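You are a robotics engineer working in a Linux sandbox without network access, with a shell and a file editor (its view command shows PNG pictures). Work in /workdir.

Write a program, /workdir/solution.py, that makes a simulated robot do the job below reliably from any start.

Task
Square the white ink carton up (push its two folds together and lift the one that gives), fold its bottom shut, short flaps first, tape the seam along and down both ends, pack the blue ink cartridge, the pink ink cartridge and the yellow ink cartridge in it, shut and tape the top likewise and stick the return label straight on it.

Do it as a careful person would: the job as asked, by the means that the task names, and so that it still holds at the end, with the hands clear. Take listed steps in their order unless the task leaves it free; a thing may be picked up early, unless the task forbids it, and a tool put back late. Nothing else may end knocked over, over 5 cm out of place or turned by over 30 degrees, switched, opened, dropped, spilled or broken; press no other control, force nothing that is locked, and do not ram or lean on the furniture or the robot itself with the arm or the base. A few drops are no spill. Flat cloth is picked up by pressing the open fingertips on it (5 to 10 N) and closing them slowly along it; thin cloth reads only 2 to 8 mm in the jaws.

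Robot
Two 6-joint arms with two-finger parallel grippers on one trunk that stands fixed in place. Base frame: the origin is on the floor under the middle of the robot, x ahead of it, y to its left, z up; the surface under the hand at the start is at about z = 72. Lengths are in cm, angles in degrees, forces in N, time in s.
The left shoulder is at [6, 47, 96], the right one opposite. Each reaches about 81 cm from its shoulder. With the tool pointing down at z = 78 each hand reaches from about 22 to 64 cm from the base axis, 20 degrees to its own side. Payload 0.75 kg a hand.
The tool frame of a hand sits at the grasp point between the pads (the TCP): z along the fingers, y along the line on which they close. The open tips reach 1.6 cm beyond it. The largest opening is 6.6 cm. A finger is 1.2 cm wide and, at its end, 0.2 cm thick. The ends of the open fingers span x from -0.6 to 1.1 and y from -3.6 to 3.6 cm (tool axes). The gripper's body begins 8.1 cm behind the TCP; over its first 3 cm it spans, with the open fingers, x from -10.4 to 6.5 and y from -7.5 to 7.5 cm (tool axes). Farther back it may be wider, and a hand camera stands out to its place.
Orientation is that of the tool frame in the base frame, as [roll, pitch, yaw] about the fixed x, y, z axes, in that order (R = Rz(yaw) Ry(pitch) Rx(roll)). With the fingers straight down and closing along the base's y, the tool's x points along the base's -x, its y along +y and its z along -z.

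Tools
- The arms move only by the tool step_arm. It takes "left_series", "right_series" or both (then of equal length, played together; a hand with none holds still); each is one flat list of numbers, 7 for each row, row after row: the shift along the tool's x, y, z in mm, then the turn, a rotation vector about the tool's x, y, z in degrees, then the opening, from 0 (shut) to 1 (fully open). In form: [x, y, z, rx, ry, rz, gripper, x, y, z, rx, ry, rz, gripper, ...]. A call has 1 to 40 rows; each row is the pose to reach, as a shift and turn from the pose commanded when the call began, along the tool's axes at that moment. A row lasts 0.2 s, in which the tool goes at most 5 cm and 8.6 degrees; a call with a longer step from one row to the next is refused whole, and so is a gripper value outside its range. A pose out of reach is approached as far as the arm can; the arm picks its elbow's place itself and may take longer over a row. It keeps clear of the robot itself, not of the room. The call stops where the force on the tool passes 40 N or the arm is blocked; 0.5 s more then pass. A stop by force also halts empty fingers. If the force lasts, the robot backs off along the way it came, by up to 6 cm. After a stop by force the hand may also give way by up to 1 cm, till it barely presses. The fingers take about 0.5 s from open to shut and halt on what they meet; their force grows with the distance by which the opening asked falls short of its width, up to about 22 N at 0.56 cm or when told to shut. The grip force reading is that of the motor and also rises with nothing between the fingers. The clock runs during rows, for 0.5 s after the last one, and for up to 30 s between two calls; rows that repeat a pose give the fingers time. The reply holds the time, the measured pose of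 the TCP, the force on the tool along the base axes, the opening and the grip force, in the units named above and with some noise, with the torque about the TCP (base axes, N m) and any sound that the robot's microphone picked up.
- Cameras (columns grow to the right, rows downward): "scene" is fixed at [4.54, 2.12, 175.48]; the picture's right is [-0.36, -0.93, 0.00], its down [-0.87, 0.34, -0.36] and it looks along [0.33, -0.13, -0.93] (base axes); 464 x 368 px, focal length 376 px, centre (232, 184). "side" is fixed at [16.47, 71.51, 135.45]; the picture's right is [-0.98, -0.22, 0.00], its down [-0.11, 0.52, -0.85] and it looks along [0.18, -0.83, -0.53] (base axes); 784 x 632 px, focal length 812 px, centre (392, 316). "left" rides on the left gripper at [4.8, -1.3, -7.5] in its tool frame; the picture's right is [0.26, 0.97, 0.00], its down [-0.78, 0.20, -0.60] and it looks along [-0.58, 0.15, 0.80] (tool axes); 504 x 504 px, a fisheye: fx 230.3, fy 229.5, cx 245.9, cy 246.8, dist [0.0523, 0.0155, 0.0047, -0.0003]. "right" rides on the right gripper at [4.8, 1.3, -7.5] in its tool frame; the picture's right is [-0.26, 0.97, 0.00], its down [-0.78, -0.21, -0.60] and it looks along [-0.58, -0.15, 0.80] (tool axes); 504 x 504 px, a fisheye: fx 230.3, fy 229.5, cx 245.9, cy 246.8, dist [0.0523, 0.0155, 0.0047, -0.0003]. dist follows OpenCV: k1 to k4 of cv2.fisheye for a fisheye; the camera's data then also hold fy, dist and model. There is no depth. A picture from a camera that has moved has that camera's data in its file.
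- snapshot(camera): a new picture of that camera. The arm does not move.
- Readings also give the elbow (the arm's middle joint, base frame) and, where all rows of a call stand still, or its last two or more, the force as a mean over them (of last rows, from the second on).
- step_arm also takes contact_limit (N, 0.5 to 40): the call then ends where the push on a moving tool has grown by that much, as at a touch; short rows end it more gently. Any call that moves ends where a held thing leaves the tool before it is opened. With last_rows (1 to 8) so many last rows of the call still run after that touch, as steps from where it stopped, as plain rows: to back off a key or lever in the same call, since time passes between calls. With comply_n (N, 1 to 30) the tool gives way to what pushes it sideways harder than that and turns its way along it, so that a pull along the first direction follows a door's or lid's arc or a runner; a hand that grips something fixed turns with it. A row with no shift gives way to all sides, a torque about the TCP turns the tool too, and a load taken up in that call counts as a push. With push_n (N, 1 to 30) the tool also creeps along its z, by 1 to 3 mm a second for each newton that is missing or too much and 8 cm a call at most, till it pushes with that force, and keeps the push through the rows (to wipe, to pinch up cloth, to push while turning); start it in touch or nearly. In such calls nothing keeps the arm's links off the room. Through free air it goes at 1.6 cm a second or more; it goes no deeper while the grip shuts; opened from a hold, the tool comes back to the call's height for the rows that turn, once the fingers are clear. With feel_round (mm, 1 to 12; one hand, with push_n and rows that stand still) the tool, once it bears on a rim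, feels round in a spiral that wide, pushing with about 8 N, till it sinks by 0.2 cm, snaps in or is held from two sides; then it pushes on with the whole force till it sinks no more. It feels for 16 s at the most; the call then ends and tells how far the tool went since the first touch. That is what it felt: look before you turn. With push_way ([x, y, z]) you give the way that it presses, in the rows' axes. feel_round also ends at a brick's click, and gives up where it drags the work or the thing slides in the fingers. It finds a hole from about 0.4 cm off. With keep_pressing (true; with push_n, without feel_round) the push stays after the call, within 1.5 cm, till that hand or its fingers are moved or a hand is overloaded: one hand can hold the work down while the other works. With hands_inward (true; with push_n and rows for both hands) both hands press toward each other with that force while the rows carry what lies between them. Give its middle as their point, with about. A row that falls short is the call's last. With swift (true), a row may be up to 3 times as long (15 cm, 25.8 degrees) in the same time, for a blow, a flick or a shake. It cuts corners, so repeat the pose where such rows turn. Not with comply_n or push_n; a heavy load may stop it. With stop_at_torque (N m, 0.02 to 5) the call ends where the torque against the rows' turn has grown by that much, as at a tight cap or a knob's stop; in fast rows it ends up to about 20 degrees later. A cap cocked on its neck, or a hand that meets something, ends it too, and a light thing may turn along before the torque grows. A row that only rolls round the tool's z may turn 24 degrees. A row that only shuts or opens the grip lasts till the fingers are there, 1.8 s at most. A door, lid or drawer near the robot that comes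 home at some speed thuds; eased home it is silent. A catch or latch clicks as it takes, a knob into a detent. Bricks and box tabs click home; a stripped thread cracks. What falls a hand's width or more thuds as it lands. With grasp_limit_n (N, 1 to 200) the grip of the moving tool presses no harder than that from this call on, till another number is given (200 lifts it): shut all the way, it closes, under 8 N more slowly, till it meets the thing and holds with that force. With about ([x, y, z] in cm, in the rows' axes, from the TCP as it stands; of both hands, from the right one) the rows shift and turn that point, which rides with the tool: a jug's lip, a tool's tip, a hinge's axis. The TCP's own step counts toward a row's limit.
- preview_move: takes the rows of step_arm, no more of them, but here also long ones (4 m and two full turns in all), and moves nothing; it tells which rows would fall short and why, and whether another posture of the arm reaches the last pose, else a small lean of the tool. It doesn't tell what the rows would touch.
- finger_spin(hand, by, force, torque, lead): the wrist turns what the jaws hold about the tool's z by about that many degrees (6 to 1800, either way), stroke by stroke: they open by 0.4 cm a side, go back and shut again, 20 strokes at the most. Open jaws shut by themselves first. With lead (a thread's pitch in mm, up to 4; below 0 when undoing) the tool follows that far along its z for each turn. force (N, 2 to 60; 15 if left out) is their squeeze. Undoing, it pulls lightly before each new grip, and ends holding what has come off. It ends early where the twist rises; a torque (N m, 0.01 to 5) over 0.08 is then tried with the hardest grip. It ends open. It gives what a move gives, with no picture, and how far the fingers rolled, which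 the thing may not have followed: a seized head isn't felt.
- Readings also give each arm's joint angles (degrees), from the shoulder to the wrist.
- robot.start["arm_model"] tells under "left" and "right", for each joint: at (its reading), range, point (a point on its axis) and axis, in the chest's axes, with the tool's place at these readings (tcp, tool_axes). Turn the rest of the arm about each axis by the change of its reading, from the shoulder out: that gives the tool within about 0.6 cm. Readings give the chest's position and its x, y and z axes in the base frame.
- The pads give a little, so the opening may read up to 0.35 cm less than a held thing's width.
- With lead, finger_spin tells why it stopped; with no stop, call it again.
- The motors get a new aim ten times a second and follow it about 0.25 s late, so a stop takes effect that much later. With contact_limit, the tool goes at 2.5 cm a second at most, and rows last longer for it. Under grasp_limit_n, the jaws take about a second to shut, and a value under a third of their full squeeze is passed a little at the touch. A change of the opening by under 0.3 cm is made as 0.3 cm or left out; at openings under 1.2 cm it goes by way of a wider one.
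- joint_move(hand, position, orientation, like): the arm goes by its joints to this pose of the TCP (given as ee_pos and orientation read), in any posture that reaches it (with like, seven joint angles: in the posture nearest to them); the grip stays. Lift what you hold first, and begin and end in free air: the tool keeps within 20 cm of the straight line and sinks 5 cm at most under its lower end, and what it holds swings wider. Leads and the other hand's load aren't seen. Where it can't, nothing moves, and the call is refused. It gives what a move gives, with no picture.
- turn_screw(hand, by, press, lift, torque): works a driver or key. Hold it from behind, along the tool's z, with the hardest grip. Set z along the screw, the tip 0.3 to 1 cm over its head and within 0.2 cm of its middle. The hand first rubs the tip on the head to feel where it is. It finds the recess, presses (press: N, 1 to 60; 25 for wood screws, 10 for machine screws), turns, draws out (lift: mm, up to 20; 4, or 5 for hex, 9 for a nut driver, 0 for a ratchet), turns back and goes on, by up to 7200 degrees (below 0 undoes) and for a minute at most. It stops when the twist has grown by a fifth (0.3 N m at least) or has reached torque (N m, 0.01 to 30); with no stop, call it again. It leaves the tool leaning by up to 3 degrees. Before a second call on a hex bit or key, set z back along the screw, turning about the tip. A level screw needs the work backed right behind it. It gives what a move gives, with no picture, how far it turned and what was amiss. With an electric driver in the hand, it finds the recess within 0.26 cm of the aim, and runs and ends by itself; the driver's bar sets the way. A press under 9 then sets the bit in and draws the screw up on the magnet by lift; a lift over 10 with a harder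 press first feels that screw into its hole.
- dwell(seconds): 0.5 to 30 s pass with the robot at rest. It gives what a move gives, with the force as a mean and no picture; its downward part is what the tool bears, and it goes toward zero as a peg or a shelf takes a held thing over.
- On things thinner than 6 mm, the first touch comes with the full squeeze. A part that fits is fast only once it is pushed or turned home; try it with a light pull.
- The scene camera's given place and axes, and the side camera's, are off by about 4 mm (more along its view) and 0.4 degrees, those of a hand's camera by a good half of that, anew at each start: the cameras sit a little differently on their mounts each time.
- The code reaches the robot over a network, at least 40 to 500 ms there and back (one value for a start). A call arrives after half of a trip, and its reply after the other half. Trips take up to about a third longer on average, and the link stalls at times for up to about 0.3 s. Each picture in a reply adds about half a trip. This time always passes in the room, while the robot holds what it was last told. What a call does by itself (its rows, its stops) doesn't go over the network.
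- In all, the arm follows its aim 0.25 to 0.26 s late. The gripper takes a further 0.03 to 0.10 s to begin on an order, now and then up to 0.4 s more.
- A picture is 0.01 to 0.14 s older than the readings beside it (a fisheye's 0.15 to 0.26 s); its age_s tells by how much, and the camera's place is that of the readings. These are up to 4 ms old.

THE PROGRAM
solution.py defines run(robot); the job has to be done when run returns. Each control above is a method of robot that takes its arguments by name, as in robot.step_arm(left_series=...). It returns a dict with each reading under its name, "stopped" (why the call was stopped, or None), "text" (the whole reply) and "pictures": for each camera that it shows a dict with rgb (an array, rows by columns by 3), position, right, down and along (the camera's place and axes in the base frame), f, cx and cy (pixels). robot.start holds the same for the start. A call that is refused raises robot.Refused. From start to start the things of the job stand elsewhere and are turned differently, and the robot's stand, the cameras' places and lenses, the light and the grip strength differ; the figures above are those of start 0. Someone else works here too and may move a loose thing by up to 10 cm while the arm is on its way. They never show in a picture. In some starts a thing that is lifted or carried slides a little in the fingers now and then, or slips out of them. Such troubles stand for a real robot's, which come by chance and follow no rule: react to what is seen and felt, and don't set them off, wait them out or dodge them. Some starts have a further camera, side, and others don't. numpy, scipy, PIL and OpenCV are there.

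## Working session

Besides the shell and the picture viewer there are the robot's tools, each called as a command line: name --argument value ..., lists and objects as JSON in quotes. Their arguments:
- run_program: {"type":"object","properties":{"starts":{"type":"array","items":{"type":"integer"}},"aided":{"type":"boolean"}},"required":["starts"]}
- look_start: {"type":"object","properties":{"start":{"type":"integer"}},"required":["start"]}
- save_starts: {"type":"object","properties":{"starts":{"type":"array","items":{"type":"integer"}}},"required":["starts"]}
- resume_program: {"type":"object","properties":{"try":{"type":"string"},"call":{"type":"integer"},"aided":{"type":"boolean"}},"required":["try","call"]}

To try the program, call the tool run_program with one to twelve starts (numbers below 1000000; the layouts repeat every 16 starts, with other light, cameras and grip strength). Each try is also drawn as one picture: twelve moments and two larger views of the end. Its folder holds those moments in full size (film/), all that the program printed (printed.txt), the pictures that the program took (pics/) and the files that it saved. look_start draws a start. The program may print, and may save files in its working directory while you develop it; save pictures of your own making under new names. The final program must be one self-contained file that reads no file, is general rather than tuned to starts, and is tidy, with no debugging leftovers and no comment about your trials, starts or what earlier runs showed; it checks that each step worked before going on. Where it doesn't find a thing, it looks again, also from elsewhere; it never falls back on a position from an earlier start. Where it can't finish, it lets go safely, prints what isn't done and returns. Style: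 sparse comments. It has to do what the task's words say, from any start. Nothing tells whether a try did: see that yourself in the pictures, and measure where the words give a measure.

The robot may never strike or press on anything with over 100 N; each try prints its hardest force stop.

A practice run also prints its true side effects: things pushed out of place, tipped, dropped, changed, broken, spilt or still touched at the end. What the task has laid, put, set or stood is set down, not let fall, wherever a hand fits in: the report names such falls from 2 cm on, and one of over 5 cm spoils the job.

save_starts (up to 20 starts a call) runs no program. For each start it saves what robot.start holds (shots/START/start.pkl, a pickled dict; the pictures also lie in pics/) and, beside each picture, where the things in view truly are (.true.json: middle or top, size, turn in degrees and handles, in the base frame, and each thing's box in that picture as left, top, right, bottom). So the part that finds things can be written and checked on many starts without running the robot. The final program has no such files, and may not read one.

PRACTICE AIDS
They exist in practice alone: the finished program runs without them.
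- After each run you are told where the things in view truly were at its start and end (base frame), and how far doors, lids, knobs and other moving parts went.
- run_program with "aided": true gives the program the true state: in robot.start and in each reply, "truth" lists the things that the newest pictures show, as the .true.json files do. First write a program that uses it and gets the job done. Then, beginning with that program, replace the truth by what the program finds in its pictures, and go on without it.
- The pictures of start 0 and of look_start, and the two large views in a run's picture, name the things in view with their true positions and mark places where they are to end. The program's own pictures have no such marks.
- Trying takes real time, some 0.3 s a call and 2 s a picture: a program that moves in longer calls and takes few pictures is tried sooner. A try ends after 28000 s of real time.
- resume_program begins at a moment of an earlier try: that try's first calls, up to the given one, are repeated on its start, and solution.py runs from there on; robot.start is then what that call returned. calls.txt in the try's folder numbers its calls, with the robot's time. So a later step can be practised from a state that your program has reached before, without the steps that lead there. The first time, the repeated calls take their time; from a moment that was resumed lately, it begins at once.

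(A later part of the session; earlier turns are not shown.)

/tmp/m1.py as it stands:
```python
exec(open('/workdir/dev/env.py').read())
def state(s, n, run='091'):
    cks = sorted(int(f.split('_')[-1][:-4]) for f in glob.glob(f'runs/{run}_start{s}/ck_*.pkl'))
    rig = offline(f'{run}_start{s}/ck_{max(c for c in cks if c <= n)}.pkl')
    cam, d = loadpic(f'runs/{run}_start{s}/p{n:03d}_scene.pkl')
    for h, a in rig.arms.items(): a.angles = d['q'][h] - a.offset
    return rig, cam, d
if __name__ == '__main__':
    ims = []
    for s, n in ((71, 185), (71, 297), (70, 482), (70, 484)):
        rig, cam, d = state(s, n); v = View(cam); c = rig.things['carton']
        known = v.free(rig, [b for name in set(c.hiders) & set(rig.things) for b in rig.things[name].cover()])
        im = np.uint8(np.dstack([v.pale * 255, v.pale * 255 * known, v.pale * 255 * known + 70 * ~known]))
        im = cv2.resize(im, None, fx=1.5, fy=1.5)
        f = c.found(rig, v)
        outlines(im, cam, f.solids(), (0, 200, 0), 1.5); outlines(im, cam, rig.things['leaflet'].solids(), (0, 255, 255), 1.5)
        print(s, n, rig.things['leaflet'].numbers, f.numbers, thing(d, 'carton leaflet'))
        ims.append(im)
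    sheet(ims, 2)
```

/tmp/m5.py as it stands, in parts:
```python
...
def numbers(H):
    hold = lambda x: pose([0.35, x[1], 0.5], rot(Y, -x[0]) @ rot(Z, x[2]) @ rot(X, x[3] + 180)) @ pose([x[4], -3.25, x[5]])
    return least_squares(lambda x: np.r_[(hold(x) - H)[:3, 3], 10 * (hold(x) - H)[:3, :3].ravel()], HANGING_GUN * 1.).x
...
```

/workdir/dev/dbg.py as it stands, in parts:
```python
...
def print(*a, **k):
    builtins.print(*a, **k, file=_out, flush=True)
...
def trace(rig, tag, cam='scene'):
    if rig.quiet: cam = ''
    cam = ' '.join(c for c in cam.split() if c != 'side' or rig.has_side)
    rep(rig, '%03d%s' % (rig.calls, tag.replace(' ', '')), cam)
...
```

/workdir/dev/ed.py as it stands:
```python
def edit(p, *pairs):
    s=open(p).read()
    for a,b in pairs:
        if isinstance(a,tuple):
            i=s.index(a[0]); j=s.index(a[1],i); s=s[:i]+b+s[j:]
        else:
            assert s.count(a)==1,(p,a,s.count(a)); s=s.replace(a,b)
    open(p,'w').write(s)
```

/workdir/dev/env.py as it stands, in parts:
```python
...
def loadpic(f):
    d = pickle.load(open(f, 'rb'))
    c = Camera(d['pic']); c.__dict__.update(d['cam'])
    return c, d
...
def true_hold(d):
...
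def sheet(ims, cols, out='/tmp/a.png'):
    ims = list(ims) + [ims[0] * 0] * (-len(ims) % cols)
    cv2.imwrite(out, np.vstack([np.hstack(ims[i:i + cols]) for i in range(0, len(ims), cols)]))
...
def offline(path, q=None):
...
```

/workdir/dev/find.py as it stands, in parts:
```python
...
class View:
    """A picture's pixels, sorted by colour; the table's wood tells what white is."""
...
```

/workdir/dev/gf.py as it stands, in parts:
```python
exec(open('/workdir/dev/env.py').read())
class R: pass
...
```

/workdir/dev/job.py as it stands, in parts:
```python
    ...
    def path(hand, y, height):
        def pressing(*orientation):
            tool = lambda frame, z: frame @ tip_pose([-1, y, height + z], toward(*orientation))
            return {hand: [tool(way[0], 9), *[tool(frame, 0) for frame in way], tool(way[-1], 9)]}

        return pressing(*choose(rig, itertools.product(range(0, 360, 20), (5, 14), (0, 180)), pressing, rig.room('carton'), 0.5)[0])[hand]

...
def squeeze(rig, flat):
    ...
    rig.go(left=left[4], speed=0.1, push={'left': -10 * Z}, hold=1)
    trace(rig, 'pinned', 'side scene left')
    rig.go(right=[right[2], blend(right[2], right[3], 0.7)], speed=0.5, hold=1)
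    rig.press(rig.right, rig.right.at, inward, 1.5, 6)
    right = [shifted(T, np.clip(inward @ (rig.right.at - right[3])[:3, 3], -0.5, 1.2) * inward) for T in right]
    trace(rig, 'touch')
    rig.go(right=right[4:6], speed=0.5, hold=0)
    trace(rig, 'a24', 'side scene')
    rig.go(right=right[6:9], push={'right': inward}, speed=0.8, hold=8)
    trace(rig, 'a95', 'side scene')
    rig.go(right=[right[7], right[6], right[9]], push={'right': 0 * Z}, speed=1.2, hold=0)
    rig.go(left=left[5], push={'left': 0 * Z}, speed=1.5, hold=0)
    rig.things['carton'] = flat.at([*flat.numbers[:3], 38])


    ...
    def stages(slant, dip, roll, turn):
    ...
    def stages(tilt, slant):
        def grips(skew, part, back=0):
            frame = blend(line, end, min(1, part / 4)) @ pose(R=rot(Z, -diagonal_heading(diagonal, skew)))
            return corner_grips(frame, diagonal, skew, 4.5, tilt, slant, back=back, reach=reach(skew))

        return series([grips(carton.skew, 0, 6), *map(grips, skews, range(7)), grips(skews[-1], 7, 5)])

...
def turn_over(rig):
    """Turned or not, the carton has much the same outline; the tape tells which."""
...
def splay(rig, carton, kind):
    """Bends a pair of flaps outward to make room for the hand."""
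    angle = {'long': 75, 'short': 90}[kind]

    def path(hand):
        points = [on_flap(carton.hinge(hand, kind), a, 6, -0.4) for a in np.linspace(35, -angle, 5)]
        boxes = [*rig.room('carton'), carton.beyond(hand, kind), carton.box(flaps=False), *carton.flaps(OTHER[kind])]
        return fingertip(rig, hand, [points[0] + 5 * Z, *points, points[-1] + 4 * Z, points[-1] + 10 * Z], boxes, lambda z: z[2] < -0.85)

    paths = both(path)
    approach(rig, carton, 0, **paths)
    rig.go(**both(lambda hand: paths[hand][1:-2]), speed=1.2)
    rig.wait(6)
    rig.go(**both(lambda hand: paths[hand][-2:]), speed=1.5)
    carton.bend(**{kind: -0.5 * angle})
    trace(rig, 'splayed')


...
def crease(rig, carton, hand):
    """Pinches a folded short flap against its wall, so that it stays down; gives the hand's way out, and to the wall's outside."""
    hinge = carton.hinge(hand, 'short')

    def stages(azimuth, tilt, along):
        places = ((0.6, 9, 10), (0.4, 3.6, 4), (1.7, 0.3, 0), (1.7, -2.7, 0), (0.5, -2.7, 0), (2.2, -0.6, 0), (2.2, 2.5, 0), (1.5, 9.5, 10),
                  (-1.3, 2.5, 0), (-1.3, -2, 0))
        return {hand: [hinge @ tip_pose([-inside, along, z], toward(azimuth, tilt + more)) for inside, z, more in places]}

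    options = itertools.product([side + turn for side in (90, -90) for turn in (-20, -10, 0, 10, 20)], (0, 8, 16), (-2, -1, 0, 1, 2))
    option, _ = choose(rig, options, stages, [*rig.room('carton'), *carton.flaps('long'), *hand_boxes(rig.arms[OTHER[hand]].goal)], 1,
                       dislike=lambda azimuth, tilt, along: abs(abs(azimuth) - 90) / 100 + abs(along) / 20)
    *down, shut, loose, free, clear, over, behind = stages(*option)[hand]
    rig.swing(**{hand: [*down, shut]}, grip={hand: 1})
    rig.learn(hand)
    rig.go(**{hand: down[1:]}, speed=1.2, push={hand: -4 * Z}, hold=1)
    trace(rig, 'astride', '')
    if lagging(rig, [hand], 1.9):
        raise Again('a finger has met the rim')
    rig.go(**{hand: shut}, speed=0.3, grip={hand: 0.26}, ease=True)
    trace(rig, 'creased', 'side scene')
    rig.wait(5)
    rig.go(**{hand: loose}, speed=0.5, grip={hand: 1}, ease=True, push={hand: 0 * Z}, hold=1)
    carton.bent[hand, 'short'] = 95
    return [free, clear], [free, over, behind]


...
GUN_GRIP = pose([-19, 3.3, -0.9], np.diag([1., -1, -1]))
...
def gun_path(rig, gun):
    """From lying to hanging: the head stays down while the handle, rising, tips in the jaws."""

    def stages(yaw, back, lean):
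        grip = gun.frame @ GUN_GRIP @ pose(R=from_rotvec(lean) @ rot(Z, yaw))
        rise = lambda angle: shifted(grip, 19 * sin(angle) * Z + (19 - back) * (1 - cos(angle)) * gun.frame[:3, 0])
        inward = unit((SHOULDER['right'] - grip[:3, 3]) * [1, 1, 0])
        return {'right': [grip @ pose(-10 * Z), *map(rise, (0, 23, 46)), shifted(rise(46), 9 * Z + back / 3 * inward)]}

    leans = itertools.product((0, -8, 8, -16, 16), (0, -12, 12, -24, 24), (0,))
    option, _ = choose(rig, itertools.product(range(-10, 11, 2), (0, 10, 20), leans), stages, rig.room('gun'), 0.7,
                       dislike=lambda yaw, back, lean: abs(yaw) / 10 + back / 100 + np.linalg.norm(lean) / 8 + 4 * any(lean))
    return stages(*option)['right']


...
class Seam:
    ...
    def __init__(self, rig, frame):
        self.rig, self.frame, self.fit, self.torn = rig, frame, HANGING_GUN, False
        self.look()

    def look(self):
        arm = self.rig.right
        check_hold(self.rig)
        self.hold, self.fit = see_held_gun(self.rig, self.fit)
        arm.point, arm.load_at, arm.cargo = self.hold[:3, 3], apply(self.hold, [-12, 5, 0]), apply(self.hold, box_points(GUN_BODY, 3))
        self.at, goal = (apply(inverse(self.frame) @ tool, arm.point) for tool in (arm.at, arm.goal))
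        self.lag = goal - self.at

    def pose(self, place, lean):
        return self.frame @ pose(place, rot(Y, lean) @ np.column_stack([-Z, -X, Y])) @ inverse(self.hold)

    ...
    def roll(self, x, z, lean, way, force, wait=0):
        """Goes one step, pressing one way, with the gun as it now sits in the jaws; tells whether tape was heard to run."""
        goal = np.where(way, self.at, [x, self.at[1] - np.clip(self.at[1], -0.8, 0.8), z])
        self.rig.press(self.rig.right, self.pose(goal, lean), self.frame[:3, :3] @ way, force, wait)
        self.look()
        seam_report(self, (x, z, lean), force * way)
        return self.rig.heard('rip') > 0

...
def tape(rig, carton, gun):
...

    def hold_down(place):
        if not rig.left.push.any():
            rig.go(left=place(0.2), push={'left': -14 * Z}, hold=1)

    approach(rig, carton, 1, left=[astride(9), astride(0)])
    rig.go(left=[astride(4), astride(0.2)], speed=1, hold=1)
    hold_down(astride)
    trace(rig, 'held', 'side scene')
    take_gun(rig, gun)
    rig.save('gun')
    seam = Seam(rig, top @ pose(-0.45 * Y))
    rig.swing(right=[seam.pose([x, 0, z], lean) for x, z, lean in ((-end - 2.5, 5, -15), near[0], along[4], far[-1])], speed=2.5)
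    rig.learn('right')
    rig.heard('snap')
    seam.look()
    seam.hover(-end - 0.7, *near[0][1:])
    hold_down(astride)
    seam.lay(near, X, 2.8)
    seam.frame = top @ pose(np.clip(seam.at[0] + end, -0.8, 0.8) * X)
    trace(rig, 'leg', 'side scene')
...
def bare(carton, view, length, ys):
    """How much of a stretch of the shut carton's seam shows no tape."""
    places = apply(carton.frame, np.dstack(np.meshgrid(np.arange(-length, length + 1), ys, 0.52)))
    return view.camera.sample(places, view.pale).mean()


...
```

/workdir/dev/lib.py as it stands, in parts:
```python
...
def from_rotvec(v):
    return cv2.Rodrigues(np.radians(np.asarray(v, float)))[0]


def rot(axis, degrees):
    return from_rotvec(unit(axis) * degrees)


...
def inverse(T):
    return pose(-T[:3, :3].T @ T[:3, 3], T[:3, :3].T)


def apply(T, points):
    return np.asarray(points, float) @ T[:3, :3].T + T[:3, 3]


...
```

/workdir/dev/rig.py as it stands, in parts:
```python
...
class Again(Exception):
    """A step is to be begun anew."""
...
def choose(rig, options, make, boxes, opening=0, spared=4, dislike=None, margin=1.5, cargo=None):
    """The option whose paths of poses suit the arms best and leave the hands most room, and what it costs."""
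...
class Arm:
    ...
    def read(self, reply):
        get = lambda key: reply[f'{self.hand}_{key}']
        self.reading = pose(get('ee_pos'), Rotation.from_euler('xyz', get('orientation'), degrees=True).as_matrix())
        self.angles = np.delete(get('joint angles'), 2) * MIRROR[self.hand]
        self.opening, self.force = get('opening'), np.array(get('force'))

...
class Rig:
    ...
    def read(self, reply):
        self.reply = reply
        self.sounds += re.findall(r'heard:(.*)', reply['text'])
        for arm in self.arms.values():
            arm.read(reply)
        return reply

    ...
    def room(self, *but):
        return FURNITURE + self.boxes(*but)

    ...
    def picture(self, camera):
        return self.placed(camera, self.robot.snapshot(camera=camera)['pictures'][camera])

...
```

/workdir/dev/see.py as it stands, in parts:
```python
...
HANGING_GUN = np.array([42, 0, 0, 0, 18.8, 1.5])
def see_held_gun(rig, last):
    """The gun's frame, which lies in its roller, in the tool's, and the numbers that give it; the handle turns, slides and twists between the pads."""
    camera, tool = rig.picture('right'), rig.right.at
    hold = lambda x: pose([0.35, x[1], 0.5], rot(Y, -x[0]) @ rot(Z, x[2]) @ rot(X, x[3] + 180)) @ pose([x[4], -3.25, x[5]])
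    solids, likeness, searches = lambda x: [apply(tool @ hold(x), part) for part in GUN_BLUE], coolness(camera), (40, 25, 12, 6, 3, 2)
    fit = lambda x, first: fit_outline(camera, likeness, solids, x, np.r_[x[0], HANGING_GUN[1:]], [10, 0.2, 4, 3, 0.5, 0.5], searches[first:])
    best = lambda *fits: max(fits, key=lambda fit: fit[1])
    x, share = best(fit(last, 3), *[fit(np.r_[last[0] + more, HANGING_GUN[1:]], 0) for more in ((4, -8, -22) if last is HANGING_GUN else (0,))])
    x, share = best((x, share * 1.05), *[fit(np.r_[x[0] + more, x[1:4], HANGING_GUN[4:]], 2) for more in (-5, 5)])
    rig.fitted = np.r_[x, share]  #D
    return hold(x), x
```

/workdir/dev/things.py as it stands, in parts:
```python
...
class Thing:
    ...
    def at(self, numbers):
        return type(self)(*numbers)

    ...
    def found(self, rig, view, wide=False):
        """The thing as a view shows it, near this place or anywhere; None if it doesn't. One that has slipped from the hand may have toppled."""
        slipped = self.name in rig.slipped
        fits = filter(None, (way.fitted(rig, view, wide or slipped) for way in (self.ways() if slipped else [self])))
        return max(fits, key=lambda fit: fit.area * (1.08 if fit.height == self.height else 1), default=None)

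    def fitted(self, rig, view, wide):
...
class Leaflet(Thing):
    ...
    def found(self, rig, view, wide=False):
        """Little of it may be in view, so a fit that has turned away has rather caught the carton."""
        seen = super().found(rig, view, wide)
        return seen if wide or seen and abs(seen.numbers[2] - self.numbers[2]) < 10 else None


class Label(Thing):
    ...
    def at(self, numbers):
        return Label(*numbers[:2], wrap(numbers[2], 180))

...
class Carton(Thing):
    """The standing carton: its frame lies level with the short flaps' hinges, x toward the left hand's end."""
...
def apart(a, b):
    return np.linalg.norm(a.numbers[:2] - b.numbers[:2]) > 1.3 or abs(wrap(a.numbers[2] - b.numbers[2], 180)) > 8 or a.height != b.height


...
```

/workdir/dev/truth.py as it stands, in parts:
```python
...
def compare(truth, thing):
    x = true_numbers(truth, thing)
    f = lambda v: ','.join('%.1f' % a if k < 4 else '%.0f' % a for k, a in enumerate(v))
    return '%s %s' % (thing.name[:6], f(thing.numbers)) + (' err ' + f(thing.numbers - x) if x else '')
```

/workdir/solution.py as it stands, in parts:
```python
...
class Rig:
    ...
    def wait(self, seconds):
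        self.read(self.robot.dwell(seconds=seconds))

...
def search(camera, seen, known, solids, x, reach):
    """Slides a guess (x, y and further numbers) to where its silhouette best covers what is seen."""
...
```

```bash
cd /workdir; cat > /tmp/e2.py <<'EOF'
import sys; sys.path.insert(0, '/workdir/dev')
from ed import edit
edit('/workdir/dev/job.py',
("""    trace(rig, 'held', 'side scene')
""", """    trace(rig, 'held', 'side scene')
    seen = carton.at([*carton.numbers[:4], *[90] * 4]).found(rig, View(rig.picture('scene')))
    if seen and apart(seen, carton):
        raise Again('the carton has slid from under the hand')
"""))
EOF
python3 /tmp/e2.py
ls runs/092_start60 | grep -E '^p(19|20|21)[0-9]_right.png' | tr '\n' ' '
grep -hE '^ [0-9]+ .* fit ' runs/092_start*/out.txt runs/091_start*/out.txt | sed -E 's/.* fit ([^ ]+) ([^ ]+) ([^ ]+) .*/\1,\2,\3/' | python3 -c "
import sys, numpy as np
np.set_printoptions(precision=2, suppress=True, linewidth=200)
a=np.array([[float(x) for x in l.split(',')] for l in sys.stdin]); print(len(a)); print(np.percentile(a,[0,0.2,0.5,2,10,50,90,98,99.5,100],axis=0).T)"
cat > /tmp/m3.py <<'EOF'
exec(open('/workdir/dev/env.py').read())
ims=[]
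for f in ['092_start60/p195_right', '092_start60/p198_right', '092_start60/p200_right', '092_start60/p202_right', '092_start48/p195_right', '092_start48/p198_right']:
    if not os.path.exists(f'runs/{f}.pkl'): print('no', f); continue
    cam, d = loadpic(f'runs/{f}.pkl'); im = cam.rgb[..., ::-1].copy(); ims.append(im)
    H = true_hold(d); print(f, H[:3, 3] if H is not None else None, None if H is None else apply(inverse(H), [0.35, 0, 0.5]))
sheet(ims, 3)
EOF
python3 /tmp/m3.py
```

```text
p195_right.png p198_right.png p200_right.png p202_right.png p204_right.png p207_right.png p209_right.png p211_right.png p213_right.png 1208
[[ 14.    25.    25.    26.14  34.    42.    46.    50.    51.    61.  ]
 [-11.   -10.    -8.96  -7.    -5.     0.     6.     7.     8.     9.  ]
 [-11.   -11.   -11.   -10.    -9.    -3.     5.     8.     9.    10.  ]
 [ 18.7   18.8   18.8   18.8   19.    19.4   19.6   20.2   20.4   20.5 ]
 [ -2.3   -2.3    0.6    0.8    1.2    1.7    2.3    2.6    2.7    3.1 ]
 [  0.     0.01   0.05   0.09   0.11   0.17   0.22   0.26   0.3    0.36]]
092_start60/p195_right [ 9.01  3.08 17.84] [-19.19   3.15   2.66]
092_start60/p198_right [ 8.86  4.17 17.9 ] [-19.28   3.9    2.34]
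092_start60/p200_right [10.23  3.28 17.66] [-19.56   3.77   2.46]
092_start60/p202_right [10.27  3.27 17.68] [-19.59   3.81   2.48]
no 092_start48/p195_right
092_start48/p198_right [13.23  3.54 14.4 ] [-18.93   3.56  -0.88]
```

```bash
cd /workdir; cat > /tmp/e3.py <<'EOF'
import sys; sys.path.insert(0, '/workdir/dev')
from ed import edit
edit('/workdir/dev/see.py',
("""    x, share = best(fit(last, 3), *[fit(np.r_[last[0] + more, HANGING_GUN[1:]], 0) for more in ((4, -8, -22) if last is HANGING_GUN else (0,))])
""", """    starts = [(46, 1.5), (34, 1.5), (20, 1.5), (52, -2), (46, -0.5)] if last is HANGING_GUN else [(last[0], 1.5), (last[0] + 8, -2)]
    x, share = best(fit(last, 3), *[fit(np.r_[droop, HANGING_GUN[1:5], depth], 0) for droop, depth in starts])
"""))
EOF
python3 /tmp/e3.py
cat > /tmp/m4.py <<'EOF'
exec(open('/workdir/dev/env.py').read())
class R:
    def __init__(s, f):
        s.cam, s.d = loadpic(f); s.right = type('A', (), {})(); s.right.at = s.d['at']['right']
    def picture(s, n): return s.cam
import sys
for s in map(int, sys.argv[1:]):
    txt = open(f'runs/092_start{s}/out.txt').read()
    for n in map(int, re.findall(r'ck gun (\d+)', txt)):
        last = HANGING_GUN
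        fs = sorted(f for f in glob.glob(f'runs/092_start{s}/p*_right.pkl') if n < int(os.path.basename(f)[1:4]) < n + 45)
        out = ''; t0 = time.time()
        for f in fs[:3] + fs[3::3]:
            r = R(f); H = true_hold(r.d)
            hold, last = see_held_gun(r, last)
            if H is not None: out += ' | %.0f %.1f (%.1f) s%.2f e%.1f' % (last[0], last[5], -apply(inverse(H), [0.35, 0, 0.5])[2], r.fitted[6], np.linalg.norm(hold[:3, 3] - H[:3, 3]))
        print(s, n, '%.1fs' % ((time.time() - t0) / len(fs[:3] + fs[3::3])), out[:250], flush=True)
EOF
(python3 /tmp/m4.py 60 48 35 40 43 57 > /tmp/o1.txt 2>&1 &  python3 /tmp/m4.py 62 37 38 39 63 61 > /tmp/o2.txt 2>&1; wait); cat /tmp/o1.txt /tmp/o2.txt | cut -c1-260
```

```text
60 194 0.5s  | 56 -2.4 (-2.7) s0.31 e0.4 | 57 -2.2 (-2.3) s0.28 e0.5 | 53 -2.3 (-2.5) s0.32 e0.6 | 53 -2.3 (-2.5) s0.33 e0.5 | 52 -2.3 (-2.3) s0.34 e0.9 | 0 -9.2 (-9.5) s0.59 e0.4
48 193 0.4s  | 47 1.5 (1.5) s0.21 e0.4 | 50 1.0 (0.9) s0.24 e0.4 | 50 1.0 (0.9) s0.22 e0.4 | 50 1.0 (0.9) s0.22 e0.5 | 50 1.0 (0.9) s0.23 e0.4 | 50 1.0 (1.0) s0.21 e0.4 | 48 1.0 (1.0) s0.21 e0.3 | 48 1.0 (1.0) s0.18 e0.3 | 50 1.0 (1.0) s0.20 e0.4
48 423 0.5s  | 45 1.9 (1.8) s0.17 e0.8 | 44 1.7 (1.7) s0.18 e1.3 | 44 1.7 (1.6) s0.18 e1.3 | 44 1.7 (1.6) s0.18 e1.2 | 44 1.8 (1.7) s0.19 e1.3 | 43 1.7 (1.8) s0.15 e1.0 | 43 1.8 (1.8) s0.13 e1.2 | 44 1.9 (1.8) s0.13 e0.7 | 41 1.9 (1.9) s0.13 e0.3
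35 187 0.5s  | 47 1.4 (1.7) s0.18 e0.5 | 47 1.5 (0.9) s0.18 e0.7 | 47 1.5 (0.9) s0.19 e0.8 | 47 1.5 (0.9) s0.19 e0.9 | 47 1.5 (0.9) s0.18 e0.6 | 46 1.4 (1.1) s0.16 e0.5 | 45 1.4 (1.2) s0.16 e0.6 | 43 1.4 (1.3) s0.13 e0.5 | 42 1.4 (1.3) s0.16 e0.5
35 421 0.5s  | 46 1.8 (1.9) s0.16 e0.7 | 45 1.7 (1.1) s0.16 e1.7 | 45 1.8 (1.1) s0.17 e1.9 | 45 1.7 (1.1) s0.17 e1.8 | 45 1.7 (1.2) s0.18 e1.9 | 43 1.7 (1.3) s0.15 e1.6 | 44 1.7 (1.4) s0.15 e1.6 | 46 1.8 (1.6) s0.11 e1.3 | 43 1.9 (1.8) s0.11 e0.6
40 183 0.5s  | 40 2.0 (2.9) s0.19 e1.1 | 40 2.2 (1.1) s0.19 e1.8 | 40 2.2 (1.0) s0.19 e1.8 | 40 2.2 (1.1) s0.19 e1.8 | 40 2.2 (1.3) s0.16 e1.4 | 38 2.3 (1.5) s0.16 e1.5 | 33 1.7 (1.5) s0.15 e2.4 | 37 2.2 (1.8) s0.14 e1.1 | 36 2.2 (1.7) s0.16 e1.3
40 434 0.4s  | 42 1.9 (2.9) s0.20 e1.2 | 42 2.1 (1.0) s0.21 e1.7 | 42 2.1 (1.0) s0.20 e1.6 | 41 2.1 (1.0) s0.20 e2.0 | 41 2.2 (1.1) s0.21 e2.2 | 41 2.2 (1.4) s0.17 e2.0 | 41 2.2 (1.6) s0.17 e1.8 | 41 2.2 (1.8) s0.15 e1.4 | 38 2.2 (2.1) s0.15 e1.0
43 196 0.4s  | 46 1.3 (1.5) s0.24 e0.3 | 47 1.5 (1.2) s0.24 e0.7 | 47 1.4 (1.1) s0.23 e0.7 | 47 1.4 (1.2) s0.23 e0.6 | 47 1.5 (1.3) s0.25 e0.8 | 45 1.5 (1.4) s0.22 e0.7 | 43 1.5 (1.4) s0.21 e0.5 | 43 1.5 (1.5) s0.18 e0.4 | 43 1.5 (1.6) s0.23 e0.5
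43 454 0.5s  | 44 1.8 (1.8) s0.21 e1.2 | 44 1.8 (1.6) s0.23 e1.4 | 44 1.8 (1.6) s0.23 e1.1 | 44 1.8 (1.6) s0.22 e1.4 | 43 1.9 (1.6) s0.24 e1.3 | 42 1.8 (1.8) s0.20 e1.2 | 42 1.9 (1.8) s0.18 e1.3 | 43 1.9 (1.9) s0.16 e1.1 | 41 2.0 (2.2) s0.17 e0.6
57 194 0.5s  | 47 1.3 (1.5) s0.18 e0.7 | 47 1.4 (1.2) s0.22 e0.4 | 47 1.4 (1.3) s0.22 e0.3 | 47 1.4 (1.2) s0.21 e0.6 | 46 1.5 (1.1) s0.21 e1.0 | 44 1.4 (1.3) s0.20 e0.5 | 44 1.5 (1.3) s0.18 e0.6 | 44 1.5 (1.4) s0.15 e0.4 | 46 1.5 (1.6) s0.17 e0.2
57 450 0.5s  | 43 1.7 (2.0) s0.17 e1.2 | 43 1.9 (1.5) s0.19 e1.2 | 43 1.9 (1.5) s0.19 e1.5 | 43 1.9 (1.5) s0.18 e1.6 | 43 1.9 (1.5) s0.19 e1.5 | 42 1.9 (1.7) s0.16 e1.2 | 43 1.9 (1.6) s0.15 e1.0 | 43 2.0 (1.7) s0.13 e1.0 | 41 2.2 (2.1) s0.13 e0.1
62 194 0.5s  | 43 2.2 (1.8) s0.13 e1.1 | 42 1.9 (2.5) s0.16 e0.4 | 43 2.2 (2.6) s0.16 e0.4 | 42 2.1 (2.6) s0.15 e0.3 | 41 2.0 (2.6) s0.16 e0.6 | 40 2.0 (2.6) s0.14 e0.9 | 39 2.0 (2.6) s0.13 e0.8 | 40 2.2 (2.6) s0.11 e0.9 | 41 2.3 (2.8) s0.10 e1.1
62 306 0.4s  | 46 1.5 (1.3) s0.17 e0.5 | 46 1.4 (2.1) s0.21 e0.7 | 46 1.4 (2.0) s0.20 e0.7 | 45 1.4 (2.0) s0.20 e0.5 | 39 1.5 (2.0) s0.20 e0.7 | 31 1.2 (1.9) s0.18 e0.6 | 29 1.4 (1.9) s0.16 e0.5 | 28 1.4 (1.9) s0.13 e0.9 | 29 1.6 (2.2) s0.11 e1.4
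62 390 0.5s  | 43 2.2 (1.8) s0.14 e1.0 | 42 1.9 (2.5) s0.16 e0.4 | 42 2.0 (2.5) s0.15 e0.4 | 42 2.1 (2.5) s0.15 e0.5 | 42 2.1 (2.6) s0.16 e0.3 | 40 2.0 (2.6) s0.13 e0.6 | 40 1.9 (2.5) s0.13 e1.0 | 39 2.1 (2.5) s0.12 e1.0 | 40 2.3 (2.7) s0.10 e0.9
37 199 0.5s  | 44 1.8 (1.8) s0.14 e1.0 | 44 1.7 (1.6) s0.15 e1.3 | 44 1.7 (1.5) s0.15 e1.4 | 44 1.8 (1.6) s0.15 e1.5 | 44 1.7 (1.6) s0.15 e1.4 | 43 1.7 (1.6) s0.13 e1.4 | 41 1.7 (1.7) s0.13 e1.3 | 41 1.7 (1.7) s0.12 e1.3 | 41 1.8 (1.7) s0.10 e1.2
37 453 0.5s  | 45 1.8 (1.7) s0.16 e1.1 | 44 1.7 (1.5) s0.15 e1.4 | 44 1.7 (1.5) s0.15 e1.4 | 44 1.7 (1.5) s0.15 e1.3 | 44 1.7 (1.6) s0.15 e1.3 | 43 1.7 (1.6) s0.11 e1.0 | 43 1.7 (1.7) s0.13 e1.3 | 44 1.7 (1.7) s0.10 e1.3 | 42 2.0 (1.9) s0.11 e0.6
38 191 0.4s  | 46 1.5 (1.2) s0.24 e0.8 | 46 1.3 (1.5) s0.26 e0.7 | 47 1.3 (1.6) s0.25 e0.8 | 46 1.3 (1.6) s0.25 e0.7 | 46 1.3 (1.6) s0.26 e0.6 | 44 1.3 (1.7) s0.24 e0.7 | 41 1.3 (1.6) s0.22 e0.6 | 40 1.2 (1.5) s0.20 e0.9 | 38 1.2 (1.6) s0.21 e0.8
38 431 0.4s  | 47 1.4 (1.1) s0.26 e0.7 | 48 1.1 (1.4) s0.29 e0.6 | 48 1.2 (1.4) s0.30 e0.7 | 48 1.1 (1.4) s0.29 e0.5 | 47 1.2 (1.5) s0.27 e0.7 | 45 1.2 (1.5) s0.24 e0.6 | 45 1.2 (1.5) s0.25 e0.8 | 45 1.2 (1.5) s0.19 e0.8 | 45 1.2 (1.4) s0.25 e0.7
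39 191 0.4s  | 46 1.6 (2.0) s0.22 e0.8 | 46 1.5 (0.9) s0.23 e0.7 | 46 1.5 (0.9) s0.21 e0.6 | 46 1.5 (0.9) s0.22 e0.8 | 40 1.5 (0.9) s0.25 e1.5 | 38 1.5 (1.0) s0.22 e1.2 | 38 1.5 (1.2) s0.21 e1.0 | 39 1.5 (1.4) s0.18 e0.8 | 38 1.5 (1.7) s0.20 e0.3
39 447 0.5s  | 43 1.9 (2.2) s0.19 e0.9 | 43 1.8 (1.2) s0.21 e1.7 | 43 1.9 (1.1) s0.20 e1.7 | 43 1.9 (1.2) s0.20 e1.6 | 43 1.9 (1.2) s0.21 e1.8 | 42 1.9 (1.5) s0.19 e1.5 | 43 1.9 (1.6) s0.18 e1.2 | 43 1.9 (1.9) s0.14 e1.1 | 39 2.0 (2.1) s0.15 e0.3
63 193 0.5s  | 36 1.7 (1.5) s0.23 e1.1 | 35 1.9 (2.1) s0.21 e0.7 | 35 1.9 (2.1) s0.20 e0.8 | 36 1.9 (2.1) s0.20 e0.8 | 36 2.0 (2.2) s0.20 e0.8 | 36 1.9 (2.2) s0.19 e0.7 | 36 1.9 (2.2) s0.18 e0.6 | 36 2.0 (2.2) s0.17 e0.6 | 36 2.3 (2.4) s0.14 e0.7
63 447 0.5s  | 43 2.2 (1.9) s0.17 e0.7 | 42 2.2 (2.4) s0.19 e0.9 | 42 2.2 (2.4) s0.19 e0.8 | 42 2.2 (2.4) s0.18 e0.9 | 41 2.2 (2.5) s0.19 e0.8 | 41 2.2 (2.5) s0.16 e0.8 | 41 2.3 (2.6) s0.15 e0.9 | 42 2.3 (2.5) s0.14 e0.9 | 39 2.3 (2.7) s0.14 e0.7
61 194 0.4s  | 45 2.1 (1.5) s0.13 e1.5 | 43 1.8 (2.5) s0.15 e0.6 | 43 1.8 (2.5) s0.14 e0.5 | 43 1.8 (2.5) s0.14 e0.6 | 43 1.8 (2.5) s0.14 e0.5 | 42 1.8 (2.4) s0.12 e0.6 | 43 1.8 (2.4) s0.11 e0.5 | 43 1.9 (2.2) s0.10 e0.5 | 41 2.0 (2.4) s0.10 e0.8
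61 445 0.4s  | 44 1.9 (1.4) s0.15 e1.6 | 44 1.6 (2.4) s0.15 e0.8 | 44 1.7 (2.4) s0.15 e0.5 | 44 1.6 (2.4) s0.14 e0.6 | 44 1.7 (2.3) s0.15 e0.6 | 42 1.7 (2.3) s0.12 e0.5 | 44 1.7 (2.2) s0.11 e0.6 | 45 1.8 (2.1) s0.10 e0.4 | 42 1.8 (2.2) s0.11 e0.5
```

```bash
cd /workdir; cat > /tmp/e4.py <<'EOF'
import sys; sys.path.insert(0, '/workdir/dev')
from ed import edit
edit('/workdir/dev/job.py',
("""        self.rig, self.frame, self.fit, self.torn = rig, frame, HANGING_GUN, False
""", """        self.rig, self.frame, self.fit, self.stuck, self.torn = rig, frame, HANGING_GUN, False, False
"""),
("""        self.lag = goal - self.at
""", """        self.lag = goal - self.at
        if self.fit[5] < -0.3 and not self.stuck:
            raise Again('the gun has slid toward the fingertips')
"""),
("""        goal = np.where(way, self.at, [x, self.at[1] - np.clip(self.at[1], -0.8, 0.8), z])
""", """        goal, self.stuck = np.where(way, self.at, [x, self.at[1] - np.clip(self.at[1], -0.8, 0.8), z]), True
"""),
("    rig.wait(5)\n", "    rig.wait(5.5)\n"),
("""    rig.wait(6)
    rig.things['carton'] = carton = carton.at(carton.middle + give[:2])""", """    rig.wait(6.5)
    rig.things['carton'] = carton = carton.at(carton.middle + give[:2])"""),
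("speed=0.8, hold=8)", "speed=0.8, hold=9)"))
EOF
python3 /tmp/e4.py
cat > dev/final.py <<'EOF'
import re, ast, sys
text = ''.join(open(f'/workdir/dev/{n}.py').read() for n in ('lib', 'rig', 'calib', 'see', 'find', 'things', 'job'))
drop = re.compile(r'#D$|^\s*(trace|rig\.save|seam_report|report|explain)\(|^\s*print\(counts')
text = '\n'.join(l for l in text.split('\n') if not drop.search(l))
text = '"""Squares an ink carton up, shuts and tapes its bottom, packs three cartridges, shuts and tapes its top and labels it."""\n' + text
text = re.sub(r'\n{4,}', '\n\n\n', text).rstrip('\n') + '\n'
open(sys.argv[1] if len(sys.argv) > 1 else '/workdir/solution.py', 'w').write(text)
tree = ast.parse(text)
used = [n.id for n in ast.walk(tree) if isinstance(n, ast.Name) and isinstance(n.ctx, ast.Load)] + [n.attr for n in ast.walk(tree) if isinstance(n, ast.Attribute) and isinstance(n.ctx, ast.Load)]
made = {n.name for n in ast.walk(tree) if isinstance(n, (ast.FunctionDef, ast.ClassDef))} | {n.id for n in ast.walk(tree) if isinstance(n, ast.Name) and isinstance(n.ctx, ast.Store)} | {n.attr for n in ast.walk(tree) if isinstance(n, ast.Attribute) and isinstance(n.ctx, ast.Store)}
print('unused:', sorted(made - set(used)))
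for f in ast.walk(tree):
    if isinstance(f, ast.FunctionDef):
        loads = {n.id for n in ast.walk(f) if isinstance(n, ast.Name) and isinstance(n.ctx, ast.Load)}
        stores = {n.id for n in ast.walk(f) if isinstance(n, ast.Name) and isinstance(n.ctx, ast.Store)} | {a.arg for a in f.args.args}
        if stores - loads - {'_', 'self'}: print('  in', f.name, stores - loads - {'_', 'self'})
import builtins
names = {n.id for n in ast.walk(tree) if isinstance(n, ast.Name) and isinstance(n.ctx, ast.Load)}
args = {a.arg for n in ast.walk(tree) if isinstance(n, ast.arguments) for a in n.args + n.kwonlyargs + [x for x in (n.vararg, n.kwarg) if x]}
imports = {(a.asname or a.name) for n in ast.walk(tree) if isinstance(n, (ast.Import, ast.ImportFrom)) for a in n.names}
print('undefined:', sorted(names - made - args - imports - set(dir(builtins))), 'unused imports', imports - names)
print(len(text.split('\n')), 'lines; longest', max(map(len, text.split('\n'))), '; prints:', text.count('print('), '; comments:', len(re.findall(r'#', text)))
EOF
python3 dev/final.py /tmp/final.py; cat /tmp/t5.py | head -50; sed -n 60,120p dev/env.py
```

```text
unused: ['_']
  in coolness {'g'}
  in clear_way {'A'}
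  in dislike {'A'}
undefined: ['why'] unused imports set()
2000 lines; longest 166 ; prints: 2 ; comments: 0
exec(open('/workdir/dev/env.py').read())
import glob
for ck in ('082_start0/ck_184.pkl',):
    rig = perfect(offline(ck))
    rig.home = rig.things['gun']; rig.way_back = None
    rig.sounds = []
    rig.heard = lambda s: s == 'rip'
    def see_held_gun(rig, *d):
        return pose([0.35, 0, 0.5], rot(Y, -45) @ rot(X, 180)) @ pose([18.7, -3.25, 1.45]), 45
    def T(name, f, *a):
        t = time.time(); r = rig.rows
        f(rig, *a); print('==', name, '%.1fs' % (time.time() - t), rig.rows - r, 'rows', rig.things['carton'].numbers.round())
    C = lambda: rig.things['carton']
    rig.things['carton'] = Flat(45, 4, 5)
    T('squeeze', squeeze, C()); rig.swing(**PARKED)
    T('stand', stand, C()); rig.swing(**PARKED)
    T('overbend', overbend, C()); rig.swing(**PARKED)
    T('carry', carry, C(), FOLDING); rig.swing(**PARKED)
    T('shut_short', shut_short, C()); rig.swing(**PARKED)
    T('shut', shut, C()); rig.swing(**PARKED)
    T('steer', steer, C()); rig.swing(**PARKED)
    T('tape', tape, C(), rig.things['gun']); rig.swing(**PARKED)
    T('flip', flip, C()); rig.swing(**PARKED)
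    while astray(C(), FOLDING): T('steer', steer, C(), FOLDING); rig.swing(**PARKED)
    T('splay', splay, C(), 'long'); rig.swing(**PARKED)
    T('splay', splay, C(), 'short'); rig.swing(**PARKED)
    for k, n in enumerate(sorted(CARTRIDGES, key=lambda n: rig.things[n].numbers[0])):
        T('pack', pack, C(), rig.things[n], -8.5 + 4 * k); rig.swing(**PARKED)
    print(packed(rig))
    for n in CARTRIDGES: rig.things.pop(n)
    T('shut', shut, C()); rig.swing(**PARKED)
    T('steer', steer, C()); rig.swing(**PARKED)
    T('tape', tape, C(), rig.things['gun']); rig.swing(**PARKED)
    T('stick', stick, C(), rig.things['label']); rig.swing(**PARKED)
    rig.home, rig.doubted = unpack(d['home']), {}
    for t in rig.things.values():
        if isinstance(t, Cartridge) and not hasattr(t, 'half'): t.__init__(t.colour, CARTRIDGE, *t.numbers)
    for t in (rig.things['gun'], rig.home):
        if not hasattr(t, 'tumbled'): t.__init__(*t.numbers)
    return rig
class Stop(Exception): pass
def dry(rig, step, *a):
    """Runs a step's planning only."""
    def stop(*a, **k): raise Stop
    rig.swing = stop
    try: step(rig, *a)
    except Stop: pass
def perfect(rig, hold=None):
    """Lets the arms follow at once and the looks agree, for planning whole steps."""
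    def follow(rows, hold=2, grip=None, ease=False, push=None, options=None):
        for h, q in rows[-1].items():
            a = rig.arms[h]
            Q = np.array([r[h] for r in rows])
            if overrun(Q).any(): print('  !! limits', h, Q.min(0), Q.max(0))
            a.aim, a.angles = q, q - a.offset
            a.reading = chain(h, a.angles)[0]
            a.grip = (grip or {}).get(h, a.grip)
        rig.rows += len(rows) + 2 * hold
        return True
    def cross(arm, q):
        print('  cross', arm.hand); follow([{arm.hand: q}])
    def press(arm, goal, way, force, still):
        follow([{arm.hand: solve_joints(arm.hand, goal, arm.q)}])
    rig.press = press
    rig.follow, rig.cross, rig.wait, rig.save, rig.rows = follow, cross, lambda s: None, lambda t: None, 0
    g = globals()
    g['confirm'] = g['trace'] = g['check_hold'] = g['seam_report'] = lambda *a, **k: None
    follow([dict(PARKED)])
    return rig
```

```bash
cd /workdir; python3 /tmp/t5.py 2>&1 | grep -E '^(==|Trace|.*Error)' | cut -c1-120; ls runs/092_start60 | grep -vE '\.(pkl|png)$'; sed -n '180,200p' runs/092_start60/calls.txt | cut -c1-260; ls runs/092_start60/pics | head -8; python3 -m py_compile /tmp/final.py && echo ok
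```

```text
== squeeze 2.5s 57 rows [50.  6.  0.  2.]
== stand 0.4s 123 rows [42. -6. 90. 45.  0.  0.  0.  0.]
== overbend 0.2s 131 rows [41. -8. 74. 90.  0.  0.  0.  0.]
== carry 0.2s 79 rows [ 40.  -6. 128.  90.   0.   0.   0.   0.]
== shut_short 1.7s 278 rows [ 40.  -6. 128.  90.  95.   0.  95.   0.]
== shut 0.6s 151 rows [ 42.  -5. 128.  90.  88.  52.  88.  52.]
== steer 0.3s 47 rows [ 40. -10. 139.  90.  88.  52.  88.  52.]
Traceback (most recent call last):
AttributeError: 'Rig' object has no attribute 'robot'. Did you mean: 'room'?
calls.txt
film
out.txt
pics
printed.txt
replies.txt
solution.py
180 457.8 s step_arm
181 458.0 s snapshot
182 468.3 s step_arm
183 468.5 s snapshot
184 472.5 s step_arm
185 474.4 s step_arm
186 474.5 s snapshot
187 481.1 s step_arm
188 481.3 s snapshot
189 485.3 s step_arm
190 487.7 s step_arm
191 489.8 s step_arm
192 493.8 s step_arm
193 495.1 s step_arm
194 498.1 s step_arm
195 498.3 s snapshot
196 507.8 s step_arm
197 508.7 s joint_move
198 508.8 s snapshot
199 514.4 s step_arm
200 514.5 s snapshot
000_left.json
000_left.png
000_right.json
000_right.png
000_scene.json
000_scene.png
000_side.json
000_side.png
ok
```

```bash
cd /workdir; sed -i "s/    rig.sounds = \[\]/    rig.sounds = []; rig.picture = lambda c: None; View = lambda c: None; Thing.found = lambda *a, **k: None/; s/pose(\[18.7, -3.25, 1.45\]), 45/pose([18.7, -3.25, 1.45]), HANGING_GUN/" /tmp/t5.py; python3 /tmp/t5.py 2>&1 | grep -E '^(==|Trace|.*Error|  choose gun)' | cut -c1-120
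cat > /tmp/m5.py <<'EOF'
exec(open('/tmp/m1.py').read().split("if __name__")[0])
report = lambda *a: None
for s in (62, 48, 35, 40, 43, 57, 37, 38, 39, 63, 61):
    txt = open(f'runs/092_start{s}/out.txt').read().split('#### 4')[1]
    ck = int(re.search(r'ck round (\d+)', txt)[1])
    n = min(k for k in (int(os.path.basename(f)[1:4]) for f in glob.glob(f'runs/092_start{s}/p*_scene.pkl')) if k > ck)
    rig, cam, d = state(s, n - 1, '092') if 0 else (offline(f'092_start{s}/ck_{ck}.pkl'), *loadpic(f'runs/092_start{s}/p{n}_scene.pkl'))
    for h, a in rig.arms.items(): a.angles = d['q'][h] - a.offset
    views = lambda rig: [View(cam)]
    e = rig.things['carton']; t0 = time.time()
    r = turn_over(rig); c = rig.things['carton']
    print(s, r, c.way, c.numbers.round(1), 'exp', e.numbers[:4].round(1), 'bare %.2f' % bare(Carton('down', *c.numbers[:3], *[90] * 5), View(cam), 10, [-0.8, 0.8]), compare(d['truth'], c)[-60:], '%.1fs' % (time.time() - t0))
rig = offline('092_start60/ck_227.pkl'); t0 = time.time()
gun_path(rig, rig.things['gun'].at([61.4, -21.2, 120])); print(time.time() - t0)
gun_path(rig, rig.home)
for yaw in range(0, 360, 45): gun_path(rig, rig.things['gun'].at([58, -45, yaw]))
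EOF
python3 /tmp/m5.py 2>&1 | cut -c1-220
```

```text
== squeeze 2.5s 57 rows [50.  6.  0.  2.]
== stand 0.4s 123 rows [42. -6. 90. 45.  0.  0.  0.  0.]
== overbend 0.2s 131 rows [41. -8. 74. 90.  0.  0.  0.  0.]
== carry 0.2s 79 rows [ 40.  -6. 128.  90.   0.   0.   0.   0.]
== shut_short 1.6s 278 rows [ 40.  -6. 128.  90.  95.   0.  95.   0.]
== shut 0.6s 151 rows [ 42.  -5. 128.  90.  88.  52.  88.  52.]
== steer 0.3s 47 rows [ 40. -10. 139.  90.  88.  52.  88.  52.]
Traceback (most recent call last):
ValueError: setting an array element with a sequence. The requested array has an inhomogeneous shape after 1 dimensions.
62 False down [ 49.7  -7.4 144.6  90.   90.   90.   90.   90. ] exp [43.  -7.  64.8 92. ] bare 0.00 ,144.6,90.0,90,90,90,90 err 0.8,-0.2,0.6,0.0,nan,nan,nan,nan 4.2s
48 True up [43.7 -6.9 62.  94.9  0.   0.   0.   0. ] exp [43.  -7.  64.7 92.4] bare 1.00 7,-6.9,62.0,94.9,0,0,0,0 err 0.2,-0.4,-0.0,4.9,nan,nan,0,nan 4.1s
35 True up [40.  -4.  52.7 92.3  0.   0.   0.   0. ] exp [40.  -4.  54.7 92.2] bare 1.00 4.0,52.7,92.3,0,0,0,0 err -0.3,-0.7,-0.3,2.3,nan,nan,nan,nan 4.9s
40 True up [40.  -3.9 52.1 92.9  0.   0.   0.   0. ] exp [40.  -4.  54.7 92.5] bare 1.00 3.9,52.1,92.9,0,0,0,0 err -0.5,-0.9,-1.9,2.9,nan,nan,nan,nan 4.8s
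43 True up [40.  -4.  53.  92.1  0.   0.   0.   0. ] exp [40.  -4.  54.8 92.2] bare 1.00 -4.0,53.0,92.1,0,0,0,0 err -0.3,-0.4,0.0,2.1,nan,nan,nan,nan 5.0s
57 True up [43.2 -4.  62.1 92.7  0.   0.   0.   0. ] exp [43.  -4.  64.6 92.7] bare 1.00 -4.0,62.1,92.7,0,0,0,0 err -0.8,-0.3,0.1,2.7,nan,nan,nan,nan 5.0s
37 True up [40.2 -7.1 63.4 92.1  0.   0.   0.   0. ] exp [40.  -7.  64.8 92.1] bare 1.00 2,-7.1,63.4,92.1,0,0,0,0 err -0.0,-0.7,0.4,2.1,nan,nan,0,nan 4.5s
38 True up [40.4 -7.  62.4 92.9  0.   0.   0.   0. ] exp [40.  -7.  64.  94.7] bare 1.00 4,-7.0,62.4,92.9,0,0,0,0 err 0.4,-0.5,-0.6,2.9,nan,nan,1,nan 4.9s
39 True up [42.9 -1.  53.7 93.8  0.   0.   0.   0. ] exp [43.  -1.  54.6 92.5] bare 1.00 1.0,53.7,93.8,0,0,0,0 err -0.4,-0.7,-1.3,3.8,nan,nan,nan,nan 5.0s
63 True up [40.4 -4.3 50.8 92.2  0.   0.   0.   0. ] exp [40.  -4.  54.9 91.6] bare 1.00 -4.3,50.8,92.2,0,0,0,0 err 0.3,-0.4,-0.2,2.2,nan,nan,nan,nan 4.6s
61 True up [40.4 -4.  62.  92.8  0.   0.   0.   0. ] exp [40.  -4.  64.6 92.7] bare 1.00 4,-4.0,62.0,92.8,0,0,0,0 err 0.1,0.0,1.0,2.8,nan,nan,nan,nan 4.9s
Traceback (most recent call last):
  File "/tmp/m5.py", line 14, in <module>
    gun_path(rig, rig.things['gun'].at([61.4, -21.2, 120])); print(time.time() - t0)
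    ~~~~~~~~^^^^^^^^^^^^^^^^^^^^^^^^^^^^^^^^^^^^^^^^^^^^^^^
  File "<string>", line 595, in gun_path
  File "<string>", line 64, in choose
  File "<string>", line 3, in explain
ValueError: setting an array element with a sequence. The requested array has an inhomogeneous shape after 1 dimensions. The detected shape was (3,) + inhomogeneous part.
```

```bash
cd /workdir; cat > /tmp/e5.py <<'EOF'
import sys; sys.path.insert(0, '/workdir/dev')
from ed import edit
edit('/workdir/dev/job.py',
("""    def stages(yaw, back, lean):
        grip = gun.frame @ GUN_GRIP @ pose(R=from_rotvec(lean) @ rot(Z, yaw))
""", """    def stages(yaw, back, *lean):
        grip = gun.frame @ GUN_GRIP @ pose(R=from_rotvec([*lean, 0]) @ rot(Z, yaw))
"""),
("""    leans = itertools.product((0, -8, 8, -16, 16), (0, -12, 12, -24, 24), (0,))
    option, _ = choose(rig, itertools.product(range(-10, 11, 2), (0, 10, 20), leans), stages, rig.room('gun'), 0.7,
                       dislike=lambda yaw, back, lean: abs(yaw) / 10 + back / 100 + np.linalg.norm(lean) / 8 + 4 * any(lean))
""", """    option, _ = choose(rig, itertools.product(range(-10, 11, 2), (0, 10, 20), (0, -8, 8, -16, 16), (0, -12, 12, -24, 24)), stages, rig.room('gun'), 0.7,
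                       dislike=lambda yaw, back, *lean: abs(yaw) / 10 + back / 100 + np.linalg.norm(lean) / 8 + 4 * any(lean))
"""))
EOF
python3 /tmp/e5.py; sed -i 's/^for s in (62, 48.*/for s in ():/' /tmp/m5.py; python3 /tmp/m5.py 2>&1 | cut -c1-200;  python3 /tmp/t5.py 2>&1 | grep -E '^(==|Trace|.*Error|  choose gun)' | cut -c1-120; grep -h 'choose gun_path' runs/092_start*/out.txt runs/091_start*/out.txt | sed -E 's/.*\] ([0-9.]+)( \|.*)?$/\1/' | cut -c1-10 | sort -n | uniq -c | tail -12 | tr '\n' ' '
```

```text
  choose gun_path [  0  10 -16 -12] 7.6 | r strain 1.0
0.07886290550231934
  choose gun_path [-10   0   0   0] 2.5 | r strain 1.5 q [ -4.   3. 104.  -0.  26. 168.]..[ -3.  24. 131.   0.  73. 168.] spare 18.8
  choose gun_path [ 4 20  0  0] 1.7
  choose gun_path [0 0 0 0] 0.3
  choose gun_path [0 0 0 0] 0.7
  choose gun_path [  0   0  -8 -24] 8.3 | r strain 1.1
  choose gun_path [  0   0   0 -24] 28.6 | r strain 21.6 q [-1. 52. 11.  1. 58. -2.]..[-1. 82. 45.  1. 77. -1.] spare -2.4
  choose gun_path [  0   0  16 -24] 16.4 | r strain 6.7 q [  7.  43.  32.   0.  40. -39.]..[ 11.  73.  62.   3.  61. -34.] spare 1.0 leaflet@1 0.1
  choose gun_path [ 0 10  0  0] 5.7 | r strain 5.6 q [ 18.  44.  31.   0.  76. -72.]..[ 21.  69.  40.   0.  96. -69.] spare 0.9
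  choose gun_path [-10   0   0   0] 4.2 | r strain 0.1 carton@0 -0.1 yellow cartridge@1 0.5
== squeeze 2.6s 57 rows [50.  6.  0.  2.]
== stand 0.4s 123 rows [42. -6. 90. 45.  0.  0.  0.  0.]
== overbend 0.2s 131 rows [41. -8. 74. 90.  0.  0.  0.  0.]
== carry 0.2s 79 rows [ 40.  -6. 128.  90.   0.   0.   0.   0.]
== shut_short 1.7s 278 rows [ 40.  -6. 128.  90.  95.   0.  95.   0.]
== shut 0.6s 151 rows [ 42.  -5. 128.  90.  88.  52.  88.  52.]
== steer 0.3s 47 rows [ 40. -10. 139.  90.  88.  52.  88.  52.]
  choose gun_path [-10   0   0   0] 2.3
  choose gun_path [-10   0   0   0] 2.0
== tape 0.4s 516 rows [ 40. -10. 139.  90.  90.  90.  90.  90.]
== flip 0.6s 119 rows [43. -7. 65. 90.  0.  0.  0.  0.]
== steer 0.4s 67 rows [ 40.  -6. 103.  90.   0.   0.   0.   0.]
== steer 0.4s 57 rows [ 40.  -6. 128.  90.   0.   0.   0.   0.]
== splay 1.0s 61 rows [ 40.  -6. 128.  90.   0. -38.   0. -38.]
== splay 0.3s 61 rows [ 40.  -6. 128.  90. -45. -38. -45. -38.]
== pack 0.2s 121 rows [ 40.  -6. 128.  90. -45. -38. -45. -38.]
== pack 0.6s 133 rows [ 40.  -6. 128.  90. -45. -38. -45. -38.]
== pack 0.3s 117 rows [ 40.  -6. 128.  90. -45. -38. -45. -38.]
== shut 1.0s 239 rows [ 40.  -6. 128.  90.  88.  52.  88.  52.]
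== steer 0.3s 46 rows [ 40. -10. 139.  90.  88.  52.  88.  52.]
  choose gun_path [-10   0   0   0] 2.3
  choose gun_path [-10   0   0   0] 2.0
== tape 0.4s 518 rows [ 40. -10. 139.  90.  90.  90.  90.  90.]
== stick 0.1s 255 rows [ 40. -10. 139.  90.  90.  90.  90.  90.]
      2 2.0       3 2.1      10 2.2      11 2.3      10 2.4      11 2.5       4 2.6       2 2.7       1 2.8       1 21.1       1 21.4       1 22.3 
```

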